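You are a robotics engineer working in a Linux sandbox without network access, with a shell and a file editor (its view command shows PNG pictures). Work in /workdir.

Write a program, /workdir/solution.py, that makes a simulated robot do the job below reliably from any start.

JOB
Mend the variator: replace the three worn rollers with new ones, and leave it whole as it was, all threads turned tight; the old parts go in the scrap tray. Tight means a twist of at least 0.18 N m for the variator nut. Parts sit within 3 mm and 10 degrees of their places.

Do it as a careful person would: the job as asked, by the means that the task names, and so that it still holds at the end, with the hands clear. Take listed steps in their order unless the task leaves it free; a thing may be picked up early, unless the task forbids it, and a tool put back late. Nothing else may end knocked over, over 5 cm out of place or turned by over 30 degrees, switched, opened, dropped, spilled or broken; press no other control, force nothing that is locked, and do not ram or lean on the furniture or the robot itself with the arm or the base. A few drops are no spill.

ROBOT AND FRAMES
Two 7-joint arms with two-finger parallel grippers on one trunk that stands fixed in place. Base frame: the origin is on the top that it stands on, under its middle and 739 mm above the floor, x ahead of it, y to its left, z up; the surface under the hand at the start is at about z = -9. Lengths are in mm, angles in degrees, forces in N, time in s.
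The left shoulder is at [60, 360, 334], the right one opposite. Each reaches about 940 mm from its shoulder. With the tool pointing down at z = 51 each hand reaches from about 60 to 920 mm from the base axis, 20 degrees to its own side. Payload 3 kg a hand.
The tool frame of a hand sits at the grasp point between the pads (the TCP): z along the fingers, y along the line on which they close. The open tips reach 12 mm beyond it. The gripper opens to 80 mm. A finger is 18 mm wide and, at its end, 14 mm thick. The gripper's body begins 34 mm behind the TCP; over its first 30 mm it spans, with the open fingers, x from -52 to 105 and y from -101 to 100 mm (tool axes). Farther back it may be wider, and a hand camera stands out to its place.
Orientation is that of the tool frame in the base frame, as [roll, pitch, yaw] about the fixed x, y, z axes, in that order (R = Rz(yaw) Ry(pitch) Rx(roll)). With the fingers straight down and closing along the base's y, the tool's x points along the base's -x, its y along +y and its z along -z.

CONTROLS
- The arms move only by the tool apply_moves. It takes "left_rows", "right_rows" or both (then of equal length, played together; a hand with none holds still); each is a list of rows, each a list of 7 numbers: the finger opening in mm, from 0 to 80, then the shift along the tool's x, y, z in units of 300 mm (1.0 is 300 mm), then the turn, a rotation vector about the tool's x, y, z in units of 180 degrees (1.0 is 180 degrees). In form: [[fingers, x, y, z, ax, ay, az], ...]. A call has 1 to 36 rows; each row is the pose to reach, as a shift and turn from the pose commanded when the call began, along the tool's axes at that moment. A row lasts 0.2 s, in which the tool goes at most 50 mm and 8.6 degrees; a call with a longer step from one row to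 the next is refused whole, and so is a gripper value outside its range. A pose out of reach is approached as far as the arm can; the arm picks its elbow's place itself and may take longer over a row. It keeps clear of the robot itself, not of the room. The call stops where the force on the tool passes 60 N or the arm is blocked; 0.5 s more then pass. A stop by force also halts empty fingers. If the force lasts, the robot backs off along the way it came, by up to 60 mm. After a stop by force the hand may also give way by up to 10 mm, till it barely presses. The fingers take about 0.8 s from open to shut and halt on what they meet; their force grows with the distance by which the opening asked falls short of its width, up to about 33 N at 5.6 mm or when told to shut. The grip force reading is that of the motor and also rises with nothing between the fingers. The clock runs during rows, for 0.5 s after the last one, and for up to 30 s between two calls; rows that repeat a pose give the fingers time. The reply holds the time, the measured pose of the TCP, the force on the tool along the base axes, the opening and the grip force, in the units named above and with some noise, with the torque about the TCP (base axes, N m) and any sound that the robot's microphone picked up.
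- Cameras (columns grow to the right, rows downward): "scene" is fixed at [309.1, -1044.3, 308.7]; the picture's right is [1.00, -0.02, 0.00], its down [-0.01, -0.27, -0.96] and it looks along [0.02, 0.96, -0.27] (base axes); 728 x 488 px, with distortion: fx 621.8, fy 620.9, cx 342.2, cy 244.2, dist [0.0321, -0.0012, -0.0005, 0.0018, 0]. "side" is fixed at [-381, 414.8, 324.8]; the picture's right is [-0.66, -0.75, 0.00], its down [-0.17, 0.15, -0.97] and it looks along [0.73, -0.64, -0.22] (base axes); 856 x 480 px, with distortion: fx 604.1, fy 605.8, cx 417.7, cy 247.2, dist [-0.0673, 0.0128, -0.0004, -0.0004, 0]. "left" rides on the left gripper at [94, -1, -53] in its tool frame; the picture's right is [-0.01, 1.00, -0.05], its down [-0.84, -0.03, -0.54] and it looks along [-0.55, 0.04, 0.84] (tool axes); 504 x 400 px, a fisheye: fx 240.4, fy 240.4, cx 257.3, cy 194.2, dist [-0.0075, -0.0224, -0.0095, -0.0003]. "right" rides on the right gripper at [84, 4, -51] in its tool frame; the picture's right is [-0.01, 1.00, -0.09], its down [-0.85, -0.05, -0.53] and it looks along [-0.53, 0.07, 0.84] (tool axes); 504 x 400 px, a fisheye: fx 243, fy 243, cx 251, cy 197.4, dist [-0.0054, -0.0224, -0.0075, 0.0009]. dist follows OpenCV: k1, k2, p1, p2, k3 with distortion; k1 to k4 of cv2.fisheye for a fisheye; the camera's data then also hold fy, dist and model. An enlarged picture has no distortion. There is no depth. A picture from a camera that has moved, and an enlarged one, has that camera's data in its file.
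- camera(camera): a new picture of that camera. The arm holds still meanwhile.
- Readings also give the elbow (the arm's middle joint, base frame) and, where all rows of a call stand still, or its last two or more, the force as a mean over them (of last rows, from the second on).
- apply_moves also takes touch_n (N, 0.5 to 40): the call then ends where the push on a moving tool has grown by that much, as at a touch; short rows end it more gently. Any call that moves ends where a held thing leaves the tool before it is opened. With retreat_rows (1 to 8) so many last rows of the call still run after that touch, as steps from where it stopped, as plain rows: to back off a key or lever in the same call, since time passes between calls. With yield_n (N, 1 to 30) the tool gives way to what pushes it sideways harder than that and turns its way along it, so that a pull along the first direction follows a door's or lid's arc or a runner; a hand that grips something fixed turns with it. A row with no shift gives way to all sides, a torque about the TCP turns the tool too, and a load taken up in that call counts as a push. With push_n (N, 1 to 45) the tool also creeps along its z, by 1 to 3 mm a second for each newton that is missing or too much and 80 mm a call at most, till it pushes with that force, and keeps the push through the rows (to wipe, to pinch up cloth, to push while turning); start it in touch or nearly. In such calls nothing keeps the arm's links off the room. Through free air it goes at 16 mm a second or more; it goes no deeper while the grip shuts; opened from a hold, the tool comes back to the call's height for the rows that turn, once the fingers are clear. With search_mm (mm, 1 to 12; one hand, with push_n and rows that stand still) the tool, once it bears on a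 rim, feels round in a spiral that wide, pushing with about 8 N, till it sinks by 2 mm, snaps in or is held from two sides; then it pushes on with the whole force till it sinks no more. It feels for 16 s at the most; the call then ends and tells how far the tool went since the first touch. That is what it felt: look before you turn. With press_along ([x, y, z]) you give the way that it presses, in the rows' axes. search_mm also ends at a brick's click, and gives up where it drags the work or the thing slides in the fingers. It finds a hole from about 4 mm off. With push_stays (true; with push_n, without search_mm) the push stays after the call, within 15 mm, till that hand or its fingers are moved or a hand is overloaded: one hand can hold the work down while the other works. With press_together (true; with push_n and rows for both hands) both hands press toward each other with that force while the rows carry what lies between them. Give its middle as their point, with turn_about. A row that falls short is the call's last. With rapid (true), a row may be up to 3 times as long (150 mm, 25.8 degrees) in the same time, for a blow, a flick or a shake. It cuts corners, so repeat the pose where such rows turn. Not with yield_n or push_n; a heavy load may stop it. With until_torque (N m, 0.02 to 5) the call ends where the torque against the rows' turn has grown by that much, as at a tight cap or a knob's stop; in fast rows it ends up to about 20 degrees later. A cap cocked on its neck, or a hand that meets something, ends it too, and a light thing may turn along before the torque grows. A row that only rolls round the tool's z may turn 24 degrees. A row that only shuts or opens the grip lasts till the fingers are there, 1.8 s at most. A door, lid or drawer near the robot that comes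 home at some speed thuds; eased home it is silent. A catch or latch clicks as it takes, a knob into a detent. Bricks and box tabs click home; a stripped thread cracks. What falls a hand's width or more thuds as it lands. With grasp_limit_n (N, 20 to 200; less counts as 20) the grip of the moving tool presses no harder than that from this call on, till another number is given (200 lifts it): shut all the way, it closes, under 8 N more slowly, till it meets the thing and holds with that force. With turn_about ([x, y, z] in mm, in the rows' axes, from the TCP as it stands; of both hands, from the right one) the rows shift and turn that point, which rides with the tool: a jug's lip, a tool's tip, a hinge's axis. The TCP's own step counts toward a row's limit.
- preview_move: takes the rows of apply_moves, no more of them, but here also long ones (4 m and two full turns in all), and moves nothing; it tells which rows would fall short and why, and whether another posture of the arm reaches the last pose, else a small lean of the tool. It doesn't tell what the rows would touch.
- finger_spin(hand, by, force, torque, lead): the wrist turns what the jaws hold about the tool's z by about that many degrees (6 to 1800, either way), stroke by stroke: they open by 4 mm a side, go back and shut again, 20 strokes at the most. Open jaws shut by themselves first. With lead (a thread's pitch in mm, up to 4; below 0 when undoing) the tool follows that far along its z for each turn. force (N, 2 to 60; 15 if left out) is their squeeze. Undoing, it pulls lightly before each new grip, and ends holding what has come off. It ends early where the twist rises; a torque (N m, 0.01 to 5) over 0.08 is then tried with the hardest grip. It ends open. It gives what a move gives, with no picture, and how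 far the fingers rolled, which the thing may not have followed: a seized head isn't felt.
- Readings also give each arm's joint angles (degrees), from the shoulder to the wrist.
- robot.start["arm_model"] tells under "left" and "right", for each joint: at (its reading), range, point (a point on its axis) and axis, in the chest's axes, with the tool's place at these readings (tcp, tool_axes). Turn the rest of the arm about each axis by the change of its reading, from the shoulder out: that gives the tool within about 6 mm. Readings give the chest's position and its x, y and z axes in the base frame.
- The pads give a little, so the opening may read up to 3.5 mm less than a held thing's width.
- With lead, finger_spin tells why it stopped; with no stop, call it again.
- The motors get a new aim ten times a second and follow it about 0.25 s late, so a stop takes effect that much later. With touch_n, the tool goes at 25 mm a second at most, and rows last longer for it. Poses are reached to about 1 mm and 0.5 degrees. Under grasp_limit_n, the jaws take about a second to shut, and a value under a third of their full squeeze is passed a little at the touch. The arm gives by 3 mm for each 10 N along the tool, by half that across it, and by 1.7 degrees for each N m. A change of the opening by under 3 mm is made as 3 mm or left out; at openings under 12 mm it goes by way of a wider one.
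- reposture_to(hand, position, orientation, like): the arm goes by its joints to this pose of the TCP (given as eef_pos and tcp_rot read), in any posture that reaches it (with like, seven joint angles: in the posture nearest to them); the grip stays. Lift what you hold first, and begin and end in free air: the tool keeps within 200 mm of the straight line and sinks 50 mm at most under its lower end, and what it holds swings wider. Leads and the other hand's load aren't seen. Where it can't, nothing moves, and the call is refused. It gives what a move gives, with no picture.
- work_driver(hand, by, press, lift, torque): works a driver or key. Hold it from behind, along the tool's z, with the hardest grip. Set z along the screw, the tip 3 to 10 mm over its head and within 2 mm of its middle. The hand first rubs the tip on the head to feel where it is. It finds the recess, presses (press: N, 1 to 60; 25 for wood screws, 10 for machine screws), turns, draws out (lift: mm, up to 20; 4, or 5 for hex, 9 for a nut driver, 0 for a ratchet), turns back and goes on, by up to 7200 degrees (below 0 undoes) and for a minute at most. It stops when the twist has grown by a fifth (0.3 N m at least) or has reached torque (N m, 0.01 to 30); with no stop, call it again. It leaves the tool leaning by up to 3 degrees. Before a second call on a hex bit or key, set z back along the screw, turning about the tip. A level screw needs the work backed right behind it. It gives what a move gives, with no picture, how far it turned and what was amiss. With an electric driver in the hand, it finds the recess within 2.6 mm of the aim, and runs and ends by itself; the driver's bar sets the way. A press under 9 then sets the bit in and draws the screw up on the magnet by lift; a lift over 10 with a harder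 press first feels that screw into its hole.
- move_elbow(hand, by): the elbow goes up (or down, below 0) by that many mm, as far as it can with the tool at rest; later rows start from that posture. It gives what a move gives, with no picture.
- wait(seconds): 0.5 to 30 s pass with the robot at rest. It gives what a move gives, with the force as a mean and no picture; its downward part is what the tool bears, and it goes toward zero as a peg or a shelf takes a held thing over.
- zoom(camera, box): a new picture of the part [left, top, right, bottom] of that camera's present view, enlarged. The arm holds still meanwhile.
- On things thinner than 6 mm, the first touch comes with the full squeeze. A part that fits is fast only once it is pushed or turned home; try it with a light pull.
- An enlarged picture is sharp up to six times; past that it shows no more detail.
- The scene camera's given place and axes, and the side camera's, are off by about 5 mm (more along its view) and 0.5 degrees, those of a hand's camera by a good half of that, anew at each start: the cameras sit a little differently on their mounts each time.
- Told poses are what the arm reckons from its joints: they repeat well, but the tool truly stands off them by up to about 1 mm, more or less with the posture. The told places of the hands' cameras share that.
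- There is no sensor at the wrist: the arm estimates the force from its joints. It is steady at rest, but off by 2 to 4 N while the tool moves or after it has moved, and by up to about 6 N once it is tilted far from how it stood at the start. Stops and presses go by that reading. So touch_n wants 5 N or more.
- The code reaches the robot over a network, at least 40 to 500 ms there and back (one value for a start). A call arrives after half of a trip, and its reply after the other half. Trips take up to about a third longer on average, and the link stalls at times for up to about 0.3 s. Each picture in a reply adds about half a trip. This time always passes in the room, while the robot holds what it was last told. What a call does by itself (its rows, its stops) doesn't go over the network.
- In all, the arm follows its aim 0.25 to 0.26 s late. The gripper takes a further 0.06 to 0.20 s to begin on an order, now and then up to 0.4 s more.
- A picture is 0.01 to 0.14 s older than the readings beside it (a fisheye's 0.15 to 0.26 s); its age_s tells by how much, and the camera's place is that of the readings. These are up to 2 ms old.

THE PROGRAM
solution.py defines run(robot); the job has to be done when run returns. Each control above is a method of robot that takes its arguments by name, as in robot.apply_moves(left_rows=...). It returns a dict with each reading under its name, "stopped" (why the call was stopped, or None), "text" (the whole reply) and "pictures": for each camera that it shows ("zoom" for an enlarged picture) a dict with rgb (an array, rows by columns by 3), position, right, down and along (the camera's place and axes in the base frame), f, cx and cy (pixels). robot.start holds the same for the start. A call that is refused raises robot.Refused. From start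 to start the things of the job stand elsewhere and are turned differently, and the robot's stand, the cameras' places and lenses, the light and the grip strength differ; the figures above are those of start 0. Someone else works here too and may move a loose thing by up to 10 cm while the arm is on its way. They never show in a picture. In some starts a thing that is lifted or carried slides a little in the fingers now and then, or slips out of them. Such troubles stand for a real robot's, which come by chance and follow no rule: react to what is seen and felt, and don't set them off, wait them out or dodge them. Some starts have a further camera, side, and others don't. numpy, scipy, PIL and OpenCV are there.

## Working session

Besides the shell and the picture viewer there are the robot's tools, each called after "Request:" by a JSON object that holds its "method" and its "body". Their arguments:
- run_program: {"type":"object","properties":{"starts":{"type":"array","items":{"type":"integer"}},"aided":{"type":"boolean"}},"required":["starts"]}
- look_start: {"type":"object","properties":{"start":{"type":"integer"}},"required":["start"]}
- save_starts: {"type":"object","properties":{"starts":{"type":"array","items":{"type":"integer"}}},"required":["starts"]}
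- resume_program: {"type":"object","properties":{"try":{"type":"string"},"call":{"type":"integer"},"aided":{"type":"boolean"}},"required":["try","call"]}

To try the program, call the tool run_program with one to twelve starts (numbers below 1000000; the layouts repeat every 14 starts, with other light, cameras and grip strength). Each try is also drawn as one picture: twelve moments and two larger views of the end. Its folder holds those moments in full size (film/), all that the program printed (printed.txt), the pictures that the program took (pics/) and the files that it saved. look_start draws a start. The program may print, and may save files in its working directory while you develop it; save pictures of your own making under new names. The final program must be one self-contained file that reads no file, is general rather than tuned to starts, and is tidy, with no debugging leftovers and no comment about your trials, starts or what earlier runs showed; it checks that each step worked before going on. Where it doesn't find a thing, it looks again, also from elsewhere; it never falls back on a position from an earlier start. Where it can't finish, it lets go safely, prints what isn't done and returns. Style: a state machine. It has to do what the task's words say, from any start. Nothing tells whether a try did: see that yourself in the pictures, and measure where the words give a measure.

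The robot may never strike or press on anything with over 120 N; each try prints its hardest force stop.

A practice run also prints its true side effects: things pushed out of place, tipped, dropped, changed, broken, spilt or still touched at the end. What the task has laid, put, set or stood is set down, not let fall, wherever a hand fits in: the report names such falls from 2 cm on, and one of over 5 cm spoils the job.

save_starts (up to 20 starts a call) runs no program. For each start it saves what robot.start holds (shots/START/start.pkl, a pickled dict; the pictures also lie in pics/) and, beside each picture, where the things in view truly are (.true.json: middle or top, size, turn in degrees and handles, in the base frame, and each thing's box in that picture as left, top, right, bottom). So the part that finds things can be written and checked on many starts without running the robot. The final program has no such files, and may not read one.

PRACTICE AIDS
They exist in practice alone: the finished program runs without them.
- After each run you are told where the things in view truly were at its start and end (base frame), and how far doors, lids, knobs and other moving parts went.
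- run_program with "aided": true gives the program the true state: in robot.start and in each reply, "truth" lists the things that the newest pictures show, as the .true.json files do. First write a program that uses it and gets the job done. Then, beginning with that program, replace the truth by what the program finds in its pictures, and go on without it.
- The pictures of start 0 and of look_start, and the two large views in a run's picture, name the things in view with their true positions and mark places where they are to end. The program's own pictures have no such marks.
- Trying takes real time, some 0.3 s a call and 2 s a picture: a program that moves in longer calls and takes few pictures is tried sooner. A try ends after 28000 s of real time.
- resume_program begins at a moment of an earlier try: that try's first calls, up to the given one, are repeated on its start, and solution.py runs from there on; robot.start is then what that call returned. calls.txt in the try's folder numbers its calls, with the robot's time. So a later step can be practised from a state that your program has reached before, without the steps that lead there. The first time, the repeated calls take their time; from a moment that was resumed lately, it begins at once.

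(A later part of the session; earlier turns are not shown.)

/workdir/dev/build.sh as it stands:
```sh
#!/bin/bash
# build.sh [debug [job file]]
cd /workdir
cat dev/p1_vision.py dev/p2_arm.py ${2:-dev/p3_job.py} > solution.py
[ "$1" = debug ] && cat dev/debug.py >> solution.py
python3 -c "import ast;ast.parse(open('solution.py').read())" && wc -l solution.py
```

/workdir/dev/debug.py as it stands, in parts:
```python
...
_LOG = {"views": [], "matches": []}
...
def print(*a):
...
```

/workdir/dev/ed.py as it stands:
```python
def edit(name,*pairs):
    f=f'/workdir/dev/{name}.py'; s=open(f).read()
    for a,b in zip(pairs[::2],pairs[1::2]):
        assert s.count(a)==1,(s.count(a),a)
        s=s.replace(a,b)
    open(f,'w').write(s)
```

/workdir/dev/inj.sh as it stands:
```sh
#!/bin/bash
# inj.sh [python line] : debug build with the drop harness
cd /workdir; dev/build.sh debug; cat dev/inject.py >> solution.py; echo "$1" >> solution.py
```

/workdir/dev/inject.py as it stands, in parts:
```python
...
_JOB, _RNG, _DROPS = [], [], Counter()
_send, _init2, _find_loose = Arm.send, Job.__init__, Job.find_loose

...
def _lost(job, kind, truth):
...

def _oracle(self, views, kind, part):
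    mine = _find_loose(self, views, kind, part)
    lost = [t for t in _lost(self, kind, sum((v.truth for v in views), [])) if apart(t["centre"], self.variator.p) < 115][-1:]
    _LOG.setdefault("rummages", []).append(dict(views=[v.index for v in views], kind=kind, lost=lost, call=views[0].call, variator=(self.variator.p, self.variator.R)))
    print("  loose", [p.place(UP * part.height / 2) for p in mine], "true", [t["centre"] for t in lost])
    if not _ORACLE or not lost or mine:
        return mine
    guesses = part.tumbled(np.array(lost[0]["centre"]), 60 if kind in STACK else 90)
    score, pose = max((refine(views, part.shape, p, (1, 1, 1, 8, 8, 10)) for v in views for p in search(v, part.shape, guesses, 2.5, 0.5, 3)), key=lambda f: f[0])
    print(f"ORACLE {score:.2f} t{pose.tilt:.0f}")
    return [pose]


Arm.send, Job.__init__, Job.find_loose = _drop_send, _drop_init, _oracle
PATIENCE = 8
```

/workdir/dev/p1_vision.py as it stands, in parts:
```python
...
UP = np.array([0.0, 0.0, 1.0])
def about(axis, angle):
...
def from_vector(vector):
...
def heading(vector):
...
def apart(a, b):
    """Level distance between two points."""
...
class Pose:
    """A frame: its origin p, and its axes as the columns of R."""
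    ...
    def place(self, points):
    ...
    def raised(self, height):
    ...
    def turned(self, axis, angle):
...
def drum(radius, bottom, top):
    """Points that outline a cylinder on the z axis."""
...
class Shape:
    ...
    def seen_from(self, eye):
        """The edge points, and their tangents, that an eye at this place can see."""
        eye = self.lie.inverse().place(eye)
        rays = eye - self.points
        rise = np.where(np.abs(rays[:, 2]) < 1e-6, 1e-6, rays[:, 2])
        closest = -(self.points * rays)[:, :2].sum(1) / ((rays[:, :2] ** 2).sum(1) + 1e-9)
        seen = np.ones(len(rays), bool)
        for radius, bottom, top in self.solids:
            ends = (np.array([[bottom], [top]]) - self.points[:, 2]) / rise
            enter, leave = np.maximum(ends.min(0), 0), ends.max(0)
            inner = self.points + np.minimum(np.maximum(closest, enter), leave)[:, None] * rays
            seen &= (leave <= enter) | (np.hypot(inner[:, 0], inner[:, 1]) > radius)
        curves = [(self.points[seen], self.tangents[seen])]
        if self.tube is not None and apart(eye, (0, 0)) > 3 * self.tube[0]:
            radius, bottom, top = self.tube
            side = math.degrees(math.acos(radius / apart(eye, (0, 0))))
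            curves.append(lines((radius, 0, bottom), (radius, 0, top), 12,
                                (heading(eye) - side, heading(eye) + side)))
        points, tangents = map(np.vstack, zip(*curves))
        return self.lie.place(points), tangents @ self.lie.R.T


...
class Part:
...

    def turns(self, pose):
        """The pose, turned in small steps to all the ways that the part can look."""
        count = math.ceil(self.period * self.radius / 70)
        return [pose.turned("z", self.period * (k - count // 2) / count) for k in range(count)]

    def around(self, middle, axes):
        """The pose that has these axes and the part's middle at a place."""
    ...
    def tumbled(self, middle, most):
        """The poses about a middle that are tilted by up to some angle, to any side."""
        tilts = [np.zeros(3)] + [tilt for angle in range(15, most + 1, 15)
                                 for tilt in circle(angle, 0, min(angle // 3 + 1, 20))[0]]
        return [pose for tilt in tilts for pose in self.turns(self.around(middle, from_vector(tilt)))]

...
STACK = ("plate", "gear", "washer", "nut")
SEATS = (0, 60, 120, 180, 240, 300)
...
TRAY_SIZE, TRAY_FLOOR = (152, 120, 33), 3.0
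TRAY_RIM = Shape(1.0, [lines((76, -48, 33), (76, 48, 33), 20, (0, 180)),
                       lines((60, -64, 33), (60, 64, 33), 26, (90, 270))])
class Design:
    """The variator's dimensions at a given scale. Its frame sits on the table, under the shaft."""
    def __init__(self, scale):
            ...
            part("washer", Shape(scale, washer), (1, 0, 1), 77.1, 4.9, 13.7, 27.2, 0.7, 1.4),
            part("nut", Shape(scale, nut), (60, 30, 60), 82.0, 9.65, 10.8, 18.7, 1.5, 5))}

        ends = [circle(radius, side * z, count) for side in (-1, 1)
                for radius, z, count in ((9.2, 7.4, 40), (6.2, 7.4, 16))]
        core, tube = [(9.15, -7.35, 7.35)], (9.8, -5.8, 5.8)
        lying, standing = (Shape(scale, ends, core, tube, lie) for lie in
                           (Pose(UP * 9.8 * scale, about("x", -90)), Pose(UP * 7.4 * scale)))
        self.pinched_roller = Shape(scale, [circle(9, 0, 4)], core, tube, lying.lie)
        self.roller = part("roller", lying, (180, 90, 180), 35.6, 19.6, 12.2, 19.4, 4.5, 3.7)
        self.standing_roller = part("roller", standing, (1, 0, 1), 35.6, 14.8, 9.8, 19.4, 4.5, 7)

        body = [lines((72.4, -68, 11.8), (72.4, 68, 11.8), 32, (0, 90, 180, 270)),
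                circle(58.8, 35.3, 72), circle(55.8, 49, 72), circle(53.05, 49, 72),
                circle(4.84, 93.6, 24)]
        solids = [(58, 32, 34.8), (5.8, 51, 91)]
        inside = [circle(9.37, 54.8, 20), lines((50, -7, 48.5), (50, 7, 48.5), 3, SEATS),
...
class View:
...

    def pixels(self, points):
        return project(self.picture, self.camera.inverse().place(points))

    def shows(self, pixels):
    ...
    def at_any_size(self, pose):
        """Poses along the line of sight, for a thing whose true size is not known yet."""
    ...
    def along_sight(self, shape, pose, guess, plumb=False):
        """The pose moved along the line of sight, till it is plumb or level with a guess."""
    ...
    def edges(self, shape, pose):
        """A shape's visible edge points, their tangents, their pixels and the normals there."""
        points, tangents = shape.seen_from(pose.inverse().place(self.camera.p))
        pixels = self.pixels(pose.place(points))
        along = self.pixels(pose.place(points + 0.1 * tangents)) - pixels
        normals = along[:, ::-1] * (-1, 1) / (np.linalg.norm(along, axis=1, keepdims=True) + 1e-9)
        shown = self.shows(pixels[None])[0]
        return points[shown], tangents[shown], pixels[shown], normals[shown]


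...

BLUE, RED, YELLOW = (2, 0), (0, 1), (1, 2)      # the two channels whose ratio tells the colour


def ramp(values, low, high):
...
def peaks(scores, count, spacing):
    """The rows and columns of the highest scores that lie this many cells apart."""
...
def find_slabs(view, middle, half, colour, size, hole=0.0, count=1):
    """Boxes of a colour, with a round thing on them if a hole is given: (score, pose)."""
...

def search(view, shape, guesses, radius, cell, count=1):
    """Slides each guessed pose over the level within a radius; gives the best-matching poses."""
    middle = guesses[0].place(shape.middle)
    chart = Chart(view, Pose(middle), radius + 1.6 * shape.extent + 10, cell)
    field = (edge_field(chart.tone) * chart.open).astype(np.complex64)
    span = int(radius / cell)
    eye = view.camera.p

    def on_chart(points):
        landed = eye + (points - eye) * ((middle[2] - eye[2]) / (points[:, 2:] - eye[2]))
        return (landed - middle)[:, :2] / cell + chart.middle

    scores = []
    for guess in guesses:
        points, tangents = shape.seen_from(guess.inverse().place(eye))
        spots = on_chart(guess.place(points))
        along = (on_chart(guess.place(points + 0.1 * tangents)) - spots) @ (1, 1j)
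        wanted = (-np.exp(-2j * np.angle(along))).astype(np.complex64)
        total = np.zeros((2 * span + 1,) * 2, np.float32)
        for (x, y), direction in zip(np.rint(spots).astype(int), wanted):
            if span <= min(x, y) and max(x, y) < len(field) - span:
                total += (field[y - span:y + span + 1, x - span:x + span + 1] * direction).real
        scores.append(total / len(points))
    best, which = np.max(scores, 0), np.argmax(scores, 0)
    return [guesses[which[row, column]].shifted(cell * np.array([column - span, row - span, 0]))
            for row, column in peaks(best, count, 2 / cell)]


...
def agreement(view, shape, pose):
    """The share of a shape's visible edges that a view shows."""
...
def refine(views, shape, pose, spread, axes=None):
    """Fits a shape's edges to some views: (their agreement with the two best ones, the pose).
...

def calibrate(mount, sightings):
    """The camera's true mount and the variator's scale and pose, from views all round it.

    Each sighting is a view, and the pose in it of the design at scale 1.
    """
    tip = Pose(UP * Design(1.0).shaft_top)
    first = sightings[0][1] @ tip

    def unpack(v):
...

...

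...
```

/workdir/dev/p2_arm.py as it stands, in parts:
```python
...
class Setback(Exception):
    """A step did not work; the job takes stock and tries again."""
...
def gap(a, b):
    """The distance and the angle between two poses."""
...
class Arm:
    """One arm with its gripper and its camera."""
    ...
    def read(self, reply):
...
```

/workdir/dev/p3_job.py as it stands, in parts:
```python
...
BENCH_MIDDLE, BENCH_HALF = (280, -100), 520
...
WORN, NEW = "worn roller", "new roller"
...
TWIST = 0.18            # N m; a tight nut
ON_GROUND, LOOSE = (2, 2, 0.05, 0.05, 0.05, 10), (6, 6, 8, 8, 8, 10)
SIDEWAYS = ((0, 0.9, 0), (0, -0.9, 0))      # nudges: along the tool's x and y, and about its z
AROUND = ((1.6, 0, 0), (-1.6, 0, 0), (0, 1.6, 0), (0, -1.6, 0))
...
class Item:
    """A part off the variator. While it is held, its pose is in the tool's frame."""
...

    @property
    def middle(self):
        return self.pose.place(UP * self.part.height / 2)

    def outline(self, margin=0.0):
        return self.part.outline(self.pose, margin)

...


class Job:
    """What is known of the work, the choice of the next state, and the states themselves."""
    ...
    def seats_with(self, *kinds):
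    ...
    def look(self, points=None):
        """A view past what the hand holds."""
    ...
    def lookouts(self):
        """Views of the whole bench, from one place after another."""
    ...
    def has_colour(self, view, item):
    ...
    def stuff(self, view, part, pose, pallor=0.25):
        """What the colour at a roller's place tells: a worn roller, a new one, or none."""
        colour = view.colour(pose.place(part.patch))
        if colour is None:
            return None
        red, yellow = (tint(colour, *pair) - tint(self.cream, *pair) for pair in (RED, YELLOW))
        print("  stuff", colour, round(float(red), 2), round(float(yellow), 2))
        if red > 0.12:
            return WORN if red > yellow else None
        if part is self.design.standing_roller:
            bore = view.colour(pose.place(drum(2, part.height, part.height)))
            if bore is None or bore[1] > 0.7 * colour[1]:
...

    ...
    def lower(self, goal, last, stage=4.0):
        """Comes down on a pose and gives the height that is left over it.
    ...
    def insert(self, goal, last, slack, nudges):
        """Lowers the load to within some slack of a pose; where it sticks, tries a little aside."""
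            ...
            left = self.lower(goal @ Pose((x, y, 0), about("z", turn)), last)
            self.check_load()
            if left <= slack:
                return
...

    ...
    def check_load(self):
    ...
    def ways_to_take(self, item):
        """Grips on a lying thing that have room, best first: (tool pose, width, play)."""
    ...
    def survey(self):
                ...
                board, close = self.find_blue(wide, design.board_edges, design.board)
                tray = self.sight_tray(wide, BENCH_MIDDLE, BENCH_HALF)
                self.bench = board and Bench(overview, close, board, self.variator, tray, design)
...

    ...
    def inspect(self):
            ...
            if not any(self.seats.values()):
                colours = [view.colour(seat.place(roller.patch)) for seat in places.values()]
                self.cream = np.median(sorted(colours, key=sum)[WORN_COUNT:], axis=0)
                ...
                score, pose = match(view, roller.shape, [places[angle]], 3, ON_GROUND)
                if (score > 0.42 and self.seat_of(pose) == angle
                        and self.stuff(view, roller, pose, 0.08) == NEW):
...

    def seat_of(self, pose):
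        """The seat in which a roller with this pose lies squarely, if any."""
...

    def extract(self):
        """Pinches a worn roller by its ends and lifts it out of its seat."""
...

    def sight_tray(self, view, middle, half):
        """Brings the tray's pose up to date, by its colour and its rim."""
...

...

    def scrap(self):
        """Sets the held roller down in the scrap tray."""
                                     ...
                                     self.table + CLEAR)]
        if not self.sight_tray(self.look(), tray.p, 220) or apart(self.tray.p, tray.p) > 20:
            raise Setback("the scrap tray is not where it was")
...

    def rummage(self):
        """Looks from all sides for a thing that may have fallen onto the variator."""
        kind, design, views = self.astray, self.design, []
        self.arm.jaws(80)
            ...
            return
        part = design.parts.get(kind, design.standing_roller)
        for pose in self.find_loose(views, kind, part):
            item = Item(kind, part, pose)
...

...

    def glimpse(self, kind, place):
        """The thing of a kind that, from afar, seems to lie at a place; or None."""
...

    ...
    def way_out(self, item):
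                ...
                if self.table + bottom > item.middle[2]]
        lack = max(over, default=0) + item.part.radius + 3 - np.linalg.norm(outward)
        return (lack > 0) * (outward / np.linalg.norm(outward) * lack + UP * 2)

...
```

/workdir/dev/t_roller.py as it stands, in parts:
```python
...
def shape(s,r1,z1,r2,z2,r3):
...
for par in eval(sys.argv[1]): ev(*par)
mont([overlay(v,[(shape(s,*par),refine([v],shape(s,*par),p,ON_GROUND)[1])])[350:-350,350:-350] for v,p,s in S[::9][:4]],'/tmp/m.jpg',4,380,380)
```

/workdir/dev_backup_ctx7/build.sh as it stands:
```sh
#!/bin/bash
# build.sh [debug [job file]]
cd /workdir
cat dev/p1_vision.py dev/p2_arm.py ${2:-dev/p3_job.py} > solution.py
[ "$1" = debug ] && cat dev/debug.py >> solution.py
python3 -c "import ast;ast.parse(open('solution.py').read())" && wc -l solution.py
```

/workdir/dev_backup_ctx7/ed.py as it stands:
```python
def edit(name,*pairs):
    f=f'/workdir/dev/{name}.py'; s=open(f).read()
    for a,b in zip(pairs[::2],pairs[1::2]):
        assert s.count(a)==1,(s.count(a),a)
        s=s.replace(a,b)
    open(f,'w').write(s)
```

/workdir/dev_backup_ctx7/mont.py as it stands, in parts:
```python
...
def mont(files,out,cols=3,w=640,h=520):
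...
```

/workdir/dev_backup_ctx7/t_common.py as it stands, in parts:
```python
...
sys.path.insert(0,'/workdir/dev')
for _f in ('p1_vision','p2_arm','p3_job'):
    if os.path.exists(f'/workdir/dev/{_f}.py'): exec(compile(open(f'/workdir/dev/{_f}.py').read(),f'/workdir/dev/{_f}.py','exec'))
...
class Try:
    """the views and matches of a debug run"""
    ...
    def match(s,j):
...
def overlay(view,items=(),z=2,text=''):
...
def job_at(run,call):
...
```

```bash
cd /workdir; python3 - <<'E'
import sys; sys.path.insert(0,'dev')
from ed import edit
s=open('dev/p3_job.py').read()
def swap(start,end,new):
    global s
    a=s.index(start); b=s.index(end,a); s=s[:a]+new+s[b:]
swap("    def sight_tray(","    def scrap(",'''    def sight_tray(self, wide):
        """Brings the tray's pose up to date, by its colour and its rim."""
        slabs = find_slabs(wide, (*BENCH_MIDDLE, self.table), BENCH_HALF, RED, TRAY_SIZE, count=2)
        self.tray = next((pose for score, pose in slabs if score + tray_score(wide, pose) > 1.28), None)
        return self.tray

    def find_tray(self):
        if not any(self.sight_tray(wide) for wide in self.lookouts()):
            raise Setback("the scrap tray is not in sight")

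''')
swap("        if not self.sight_tray(self.look()","        self.check_load()\n        self.scrapped",'''        if tray_score(self.look(), tray) < 0.8 or self.lower(goal.raised(-3), 45, 45) > 26:
            self.tray = None
            raise Setback("the scrap tray is not where it was")
''')
swap("        part = design.parts.get(kind, design.standing_roller)\n","    def glimpse(",'''        item = self.find_stray(views, kind)
        if item and self.seat_of(item) is not None:
            self.seats[self.seat_of(item)] = kind
        elif item:
            self.lying.append(item)

    def as_item(self, kind, pose):
        """A thing whose axis is the pose's z; a roller counts as lying or as standing."""
        item, roller = Item(kind, self.design.parts.get(kind, self.design.standing_roller), pose), self.design.roller
        if kind in STACK or pose.tilt < 45:
            return item
        axes = about("z", heading(pose.R[:, 2]) - 90) @ about("x", 90 - pose.tilt)
        return Item(kind, roller, roller.around(item.middle, axes))

    def is_known(self, item):
        """Whether a thing is at the place of one that is accounted for."""
        seats = [self.variator @ self.design.seat(angle) for angle in self.seats_with(WORN, NEW)]
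        others = self.lying + [Item(NEW, self.design.roller, seat) for seat in seats]
        in_stack = apart(item.middle, self.variator.p) < 6 and item.pose.p[2] < self.table + item.part.seat - 2
        return in_stack or any(np.linalg.norm(item.middle - other.middle) < 11 for other in others)

    def find_stray(self, views, kind):
        """The thing of a kind that these views show loose on or by the variator, if any."""
        design, part = self.design, self.design.parts.get(kind, self.design.standing_roller)
        fits = []
        layers = ((7 + part.height / 2, 115, 30), (46, 50, 60), (56, 50, 60), (66, 50, 60))
        for view, (height, radius, tilt) in itertools.product(views, layers):
            guesses = part.tumbled(self.variator.p + UP * height, tilt if kind in STACK else 90)
            for pose in search(view, part.shape, guesses, radius, 1.0, count=8, spacing=10):
                if self.has_colour(view, self.as_item(kind, pose)):
                    score, pose = refine([view], part.shape, search(view, part.shape, part.turns(pose), 2, 0.5)[0], LOOSE)
                    if score > 0.35 and not self.is_known(self.as_item(kind, pose)):
                        score, pose = refine(views, part.shape, pose, LOOSE)
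                        fits.append((score, self.as_item(kind, pose)))
        for angle in self.seats_with(None) * (kind not in STACK):
            score, pose = refine(views, design.roller.shape, self.variator @ design.seat(angle), (3, 3, 2, 1, 1, 3))
            fits.append((score + 0.08, Item(kind, design.roller, pose)))
        fits = [(score, item) for score, item in fits if not self.is_known(item)
                and sum(self.has_colour(view, item) for view in views) > 1]
        self.fits = fits
        score, item = max(fits, key=lambda fit: fit[0], default=(0, None))
        return item if score > 0.55 else None

''')
swap("    def seat_of(","    def extract(",'''    def seat_of(self, item):
        """The seat in which a thing lies squarely, if any."""
        for angle in SEATS * (item.part is self.design.roller):
            seat = self.variator @ self.design.seat(angle)
            if (gap(item.pose, seat)[0] < (2.5 if item.kind == NEW else 4.5)
                    and abs(item.pose.R[:, 1] @ seat.R[:, 1]) > 0.988):
                return angle
        return None

''')
open('dev/p3_job.py','w').write(s)
edit('p3_job',"tray = self.sight_tray(wide, BENCH_MIDDLE, BENCH_HALF)","tray = self.sight_tray(wide)",
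"self.seat_of(pose) == angle","self.seat_of(Item(NEW, roller, pose)) == angle",
"max(over, default=0)","max(over, default=-math.inf)",
"        return (lack > 0) * (outward / np.linalg.norm(outward) * lack + UP * 2)","        return outward / np.linalg.norm(outward) * lack + UP * 2 if lack > 0 else np.zeros(3)",
"kind, design, views = self.astray, self.design, []","kind, views = self.astray, []",
'''        print("  stuff", colour, round(float(red), 2), round(float(yellow), 2))
''','',
"        colour = view.colour(pose.place(part.patch))\n","""        standing = part is self.design.standing_roller
        colour = view.colour(pose.place(self.design.roller_patches[standing]))
""",
"        if part is self.design.standing_roller:\n            bore","        if standing:\n            bore",
"view.colour(seat.place(roller.patch))","view.colour(seat.place(self.design.roller_patches[0]))")
edit('p1_vision',
'''    @property
    def patch(self):
        """Points at which its colour is taken."""
        return drum(4, 0.6 * self.height, 0.8 * self.height)

''','',
"""        self.pinched_roller =""","""        self.roller_patches = scale * drum(4, 11.7, 15.6), scale * drum(8, 12.5, 14.5)
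        self.pinched_roller =""",
"def search(view, shape, guesses, radius, cell, count=1):","def search(view, shape, guesses, radius, cell, count=1, spacing=2.0):",
"peaks(best, count, 2 / cell)","peaks(best, count, spacing / cell)",
'''    def turns(self, pose):
        """The pose, turned in small steps to all the ways that the part can look."""
        count = math.ceil(self.period * self.radius / 70)
''','''    def turns(self, pose, most=100):
        """The pose, turned in small steps to all the ways that the part can look."""
        count = min(math.ceil(self.period * self.radius / 70), most)
''',
"self.turns(self.around(middle, from_vector(tilt)))]","self.turns(self.around(middle, from_vector(tilt)), 4)]",
"def calibrate(",'''def tray_score(view, pose):
    """How well a view shows the scrap tray's rim at a pose."""
    guesses = [guess.turned("z", turn) for guess in view.at_any_size(pose) for turn in (0, -2, 2)]
    return match(view, TRAY_RIM, guesses, 10, (3, 3, 10, 1, 1, 3), cell=0.8)[0]


def calibrate(''')
s=open('dev/inject.py').read()
swap("def _oracle(","PATIENCE",'''def _oracle(self, views, kind):
    t = _time.process_time()
    mine = _find_loose(self, views, kind)
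    lost = [t for t in _lost(self, kind, sum((v.truth for v in views), [])) if apart(t["centre"], self.variator.p) < 115][-1:]
    _LOG.setdefault("rummages", []).append(dict(views=[v.index for v in views], kind=kind, lost=lost, call=views[0].call, variator=(self.variator.p, self.variator.R)))
    print("  loose", mine and mine.middle, max([f[0] for f in self.__dict__.pop("fits", [])], default=0), "true", [t["centre"] for t in lost], _time.process_time() - t)
    if mine and not any(np.linalg.norm(mine.middle - t["centre"]) < 5 for t in lost):
        print("FALSE")
    if not _ORACLE or not lost or mine:
        return mine
    part = self.design.parts.get(kind, self.design.standing_roller)
    guesses = part.tumbled(np.array(lost[0]["centre"]), 60 if kind in STACK else 90)
    score, pose = max((refine(views, part.shape, p, (1, 1, 1, 8, 8, 10)) for v in views for p in search(v, part.shape, guesses, 2.5, 0.5, 3)), key=lambda f: f[0])
    print(f"ORACLE {score:.2f} t{pose.tilt:.0f}")
    return self.as_item(kind, pose)


Arm.send, Job.__init__, Job.find_stray = _drop_send, _drop_init, _oracle
''')
open('dev/inject.py','w').write(s.replace("Job.find_loose","Job.find_stray"))
E
cat > dev/t_stray.py <<'E'
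"""find_stray on the logged rummages"""
import sys; sys.path.insert(0,'/workdir/dev')
from t_common import *
from multiprocessing import Pool
def load(name,r):
    T=Try(name); J=job_at(name,r['call']); old=dict(J.design.parts); J.design=Design(J.design.scale); J.variator=Pose(*r['variator'])
    return J,[T.view(i) for i in r['views']]
def one(a):
    cv2.setNumThreads(1)
    name,r=a; J,views=load(name,r); t=time.process_time(); it=J.find_stray(views,r['kind']); t=time.process_time()-t
    c=np.array(r['lost'][0]['centre']) if r['lost'] else np.zeros(3)
    good=max([f for f in J.fits if np.linalg.norm(f[1].middle-c)<5],key=lambda f:f[0],default=None)
    bad=max([f for f in J.fits if np.linalg.norm(f[1].middle-c)>=12],key=lambda f:f[0],default=None)
    d=lambda f: f"{f[0]:.2f} r{apart(f[1].middle,J.variator.p):.0f} z{f[1].middle[2]-J.table:.0f} t{f[1].pose.tilt:.0f}" if f else '-'
    tr=f"r{apart(c,J.variator.p):.0f} z{c[2]-J.table:.0f} t{r['lost'][0]['tilt']}" if r['lost'] else '-'
    ways=len(J.ways_to_take(it)) if it and J.seat_of(it) is None else 'seat' if it else ''
    return f"{name[:3]}/{name[9:]} v{r['views'][0]} {r['kind'][:4]} true {tr} | got {d(good)} | false {d(bad)} | {t:.0f}s {ways}"
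if __name__=='__main__':
    jobs=[]
    for d in sorted(sum([glob.glob(f'/workdir/runs/{r}*') for r in sys.argv[1:]],[])):
        last=None
        for r in pickle.load(open(d+'/percept.pkl','rb')).get('rummages',[]):
            key=(r['kind'],[t['centre'] for t in r['lost']])
            if key!=last: jobs.append((os.path.basename(d),r))
            last=key
    print('\n'.join(Pool(2).map(one,jobs)))
E
time python3 dev/t_stray.py 029
```

```text
029/111 v23 nut true - | got - | false 0.95 r130 z4 t1 | 5s 4
029/111 v38 gear true r32 z61 t4 | got - | false 0.69 r42 z54 t52 | 6s 5
029/111 v50 worn true - | got - | false 0.40 r63 z66 t39 | 3s 
029/111 v55 worn true r30 z43 t90 | got 0.67 r31 z43 t0 | false 0.40 r64 z66 t39 | 3s seat
029/111 v147 worn true - | got - | false 0.35 r64 z69 t39 | 2s 
029/112 v22 gear true r1 z72 t0 | got - | false 0.64 r45 z54 t53 | 6s 4
029/113 v21 nut true - | got - | false 0.78 r42 z54 t53 | 5s 2
029/113 v30 wash true - | got - | false 0.97 r116 z2 t1 | 2s 3
029/113 v45 worn true - | got - | false 0.38 r42 z64 t16 | 2s 
029/113 v50 worn true r30 z43 t90 | got 0.70 r30 z43 t2 | false 0.42 r28 z32 t15 | 3s seat
029/114 v28 worn true r73 z20 t90 | got 0.63 r75 z17 t0 | false 0.34 r28 z64 t27 | 3s 2
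029/114 v33 worn true r30 z43 t90 | got 0.77 r30 z42 t3 | false 0.34 r31 z66 t27 | 2s seat
029/114 v60 new  true - | got - | false 0.52 r40 z54 t12 | 3s 
real	0m23.956s
user	0m46.171s
sys	0m0.607s
```

```bash
cd /workdir; cat > dev/show_stray.py <<'E'
"""show_stray.py 029/111:38[:f|:t] ... : the three views with the best (false / true) fit"""
import sys; sys.path.insert(0,'/workdir/dev')
from t_stray import *
ims=[]
for a in sys.argv[1:]:
    name,v,*w=a.split(':'); name=name.replace('/','_start')
    r=[r for r in pickle.load(open(f'/workdir/runs/{name}/percept.pkl','rb'))['rummages'] if r['views'][0]==int(v)][0]
    J,views=load(name,r); J.find_stray(views,r['kind']); c=np.array(r['lost'][0]['centre']) if r['lost'] else np.zeros(3)
    fits=[f for f in J.fits if not w or (np.linalg.norm(f[1].middle-c)<8)==(w[0]=='t')]
    s,it=max(fits,key=lambda f:f[0],default=(0,None))
    for V in views:
        im=overlay(V,[(it.part.shape,it.pose)] if it else [],z=3)
        x,y=(V.pixels(it.middle if it else c)*3).astype(int); x=np.clip(x,330,im.shape[1]-330); y=np.clip(y,330,im.shape[0]-330)
        im=im[y-330:y+330,x-330:x+330].copy(); cv2.putText(im,f"{a} {agreement(V,it.part.shape,it.pose) if it else 0:.2f}",(5,40),0,1.3,(0,255,255),3); ims.append(im)
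mont(ims,'/tmp/m.jpg',6,260,260)
E
python3 dev/show_stray.py 029/111:38:f 029/111:38:t 029/113:21 029/114:28
```

```text
(no output)
```

View /tmp/m.jpg

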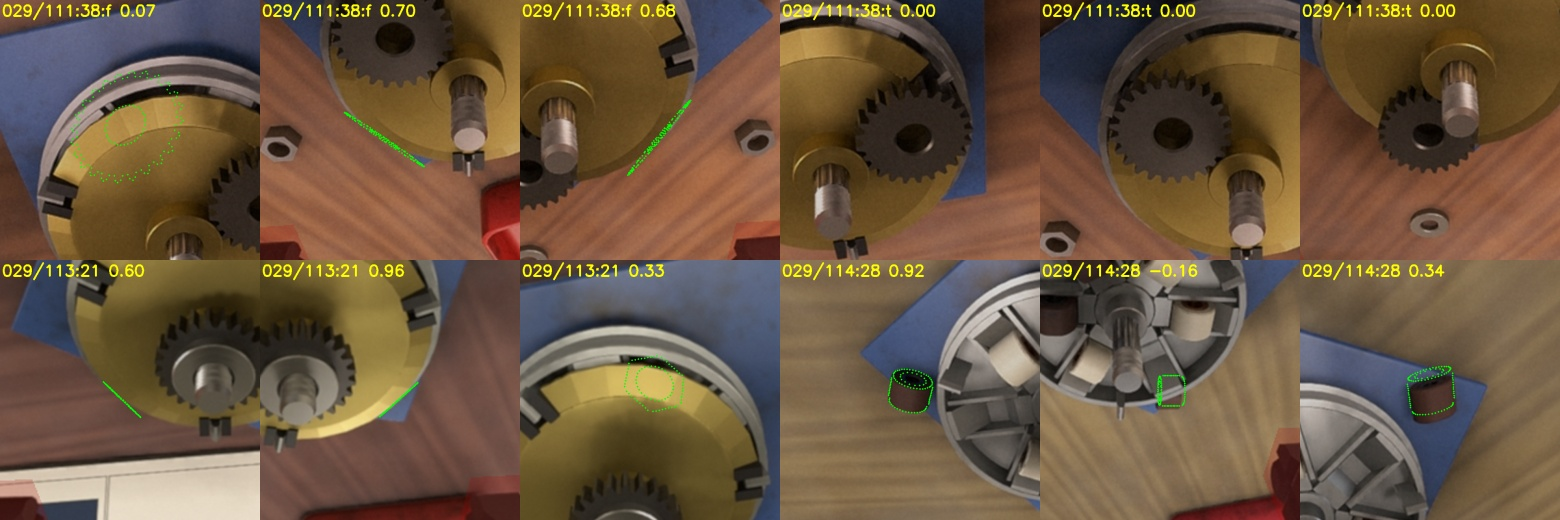

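```bash
cd /workdir; python3 - <<'E'
import sys; sys.path.insert(0,'dev')
from ed import edit
edit('p1_vision',
"        seen = np.ones(len(rays), bool)\n","        seen = (rays[:, 2] > 0.3 * np.linalg.norm(rays, axis=1)) | (self.tube is not None)\n",
"scores.append(total / len(points))","scores.append(total / max(len(points), 20))",
"        shown = self.shows(pixels[None])[0]\n","        shown = self.shows(pixels[None])[0] if len(points) else []\n",
"def tray_score(",'''def triangulate(view, views, shape, pose):
    """Fits a shape that was found in one view to all the views: (score, pose)."""
    deeper = [view.along_sight(shape, pose, pose.raised(z)) for z in range(-12, 13)]
    pose = max(deeper, key=lambda trial: sum(max(agreement(other, shape, trial), 0) ** 2
                                             for other in views if other is not view))
    return refine(views, shape, pose, LOOSE)


def tray_score(''',
"""BLUE, RED, YELLOW = (2, 0), (0, 1), (1, 2)      # the two channels whose ratio tells the colour
""","""BLUE, RED, YELLOW = (2, 0), (0, 1), (1, 2)      # the two channels whose ratio tells the colour
ON_GROUND, LOOSE = (2, 2, 0.05, 0.05, 0.05, 10), (6, 6, 8, 8, 8, 10)        # spreads of a pose
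""")
edit('p3_job',"ON_GROUND, LOOSE = (2, 2, 0.05, 0.05, 0.05, 10), (6, 6, 8, 8, 8, 10)\n","",
"score, pose = refine(views, part.shape, pose, LOOSE)","score, pose = triangulate(view, views, part.shape, pose)")
E
time python3 dev/t_stray.py 029
```

```text
029/111 v23 nut true - | got - | false 0.95 r130 z4 t1 | 4s 4
029/111 v38 gear true r32 z61 t4 | got 0.74 r31 z61 t4 | false - | 5s 5
029/111 v50 worn true - | got - | false 0.41 r65 z63 t39 | 3s 
029/111 v55 worn true r30 z43 t90 | got 0.67 r31 z43 t0 | false 0.52 r27 z65 t30 | 3s seat
029/111 v147 worn true - | got - | false 0.41 r68 z57 t39 | 2s 
029/112 v22 gear true r1 z72 t0 | got - | false - | 5s 
029/113 v21 nut true - | got - | false 0.36 r48 z35 t30 | 4s 
029/113 v30 wash true - | got - | false 0.97 r116 z2 t1 | 2s 3
029/113 v45 worn true - | got - | false 0.31 r46 z77 t3 | 3s 
029/113 v50 worn true r30 z43 t90 | got 0.70 r30 z43 t2 | false 0.39 r36 z32 t23 | 3s seat
029/114 v28 worn true r73 z20 t90 | got 0.86 r74 z21 t1 | false 0.49 r22 z8 t16 | 3s 2
029/114 v33 worn true r30 z43 t90 | got 0.77 r30 z42 t3 | false 0.37 r32 z70 t20 | 3s seat
029/114 v60 new  true - | got - | false 0.58 r25 z56 t23 | 4s 5
real	0m24.815s
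user	0m44.836s
sys	0m0.685s
```

```bash
cd /workdir; python3 - <<'E'
import sys; sys.path.insert(0,'dev')
from ed import edit
edit('p1_vision',
'''    def pixels(self, points):
''','''    def discount(self, shape, pose):
        """Keeps a known thing's edges from counting for another thing."""
        for column, row in np.rint(self.edges(shape, pose)[2]).astype(int):
            self.field[row - 2:row + 3, column - 2:column + 3] = 0

    def pixels(self, points):
''')
edit('p3_job','''        fits = []
        layers''','''        for view, angle in itertools.product(views, self.seats_with(kind)):
            view.discount(design.roller.shape, self.variator @ design.seat(angle))
        fits = []
        layers''')
E
python3 dev/t_stray.py 029 | grep -E "worn|new"; dev/inj.sh
```

```text
029/111 v50 worn true - | got - | false 0.41 r65 z63 t39 | 3s 
029/111 v55 worn true r30 z43 t90 | got 0.67 r31 z43 t0 | false 0.46 r33 z66 t30 | 3s seat
029/111 v147 worn true - | got - | false 0.41 r68 z57 t39 | 2s 
029/113 v45 worn true - | got - | false 0.24 r68 z40 t36 | 2s 
029/113 v50 worn true r30 z43 t90 | got 0.70 r30 z43 t2 | false - | 3s seat
029/114 v28 worn true r73 z20 t90 | got 0.86 r74 z21 t1 | false - | 2s 2
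029/114 v33 worn true r30 z43 t90 | got 0.77 r30 z42 t3 | false - | 3s seat
029/114 v60 new  true - | got - | false 0.55 r31 z40 t32 | 3s 0
1951 solution.py
```

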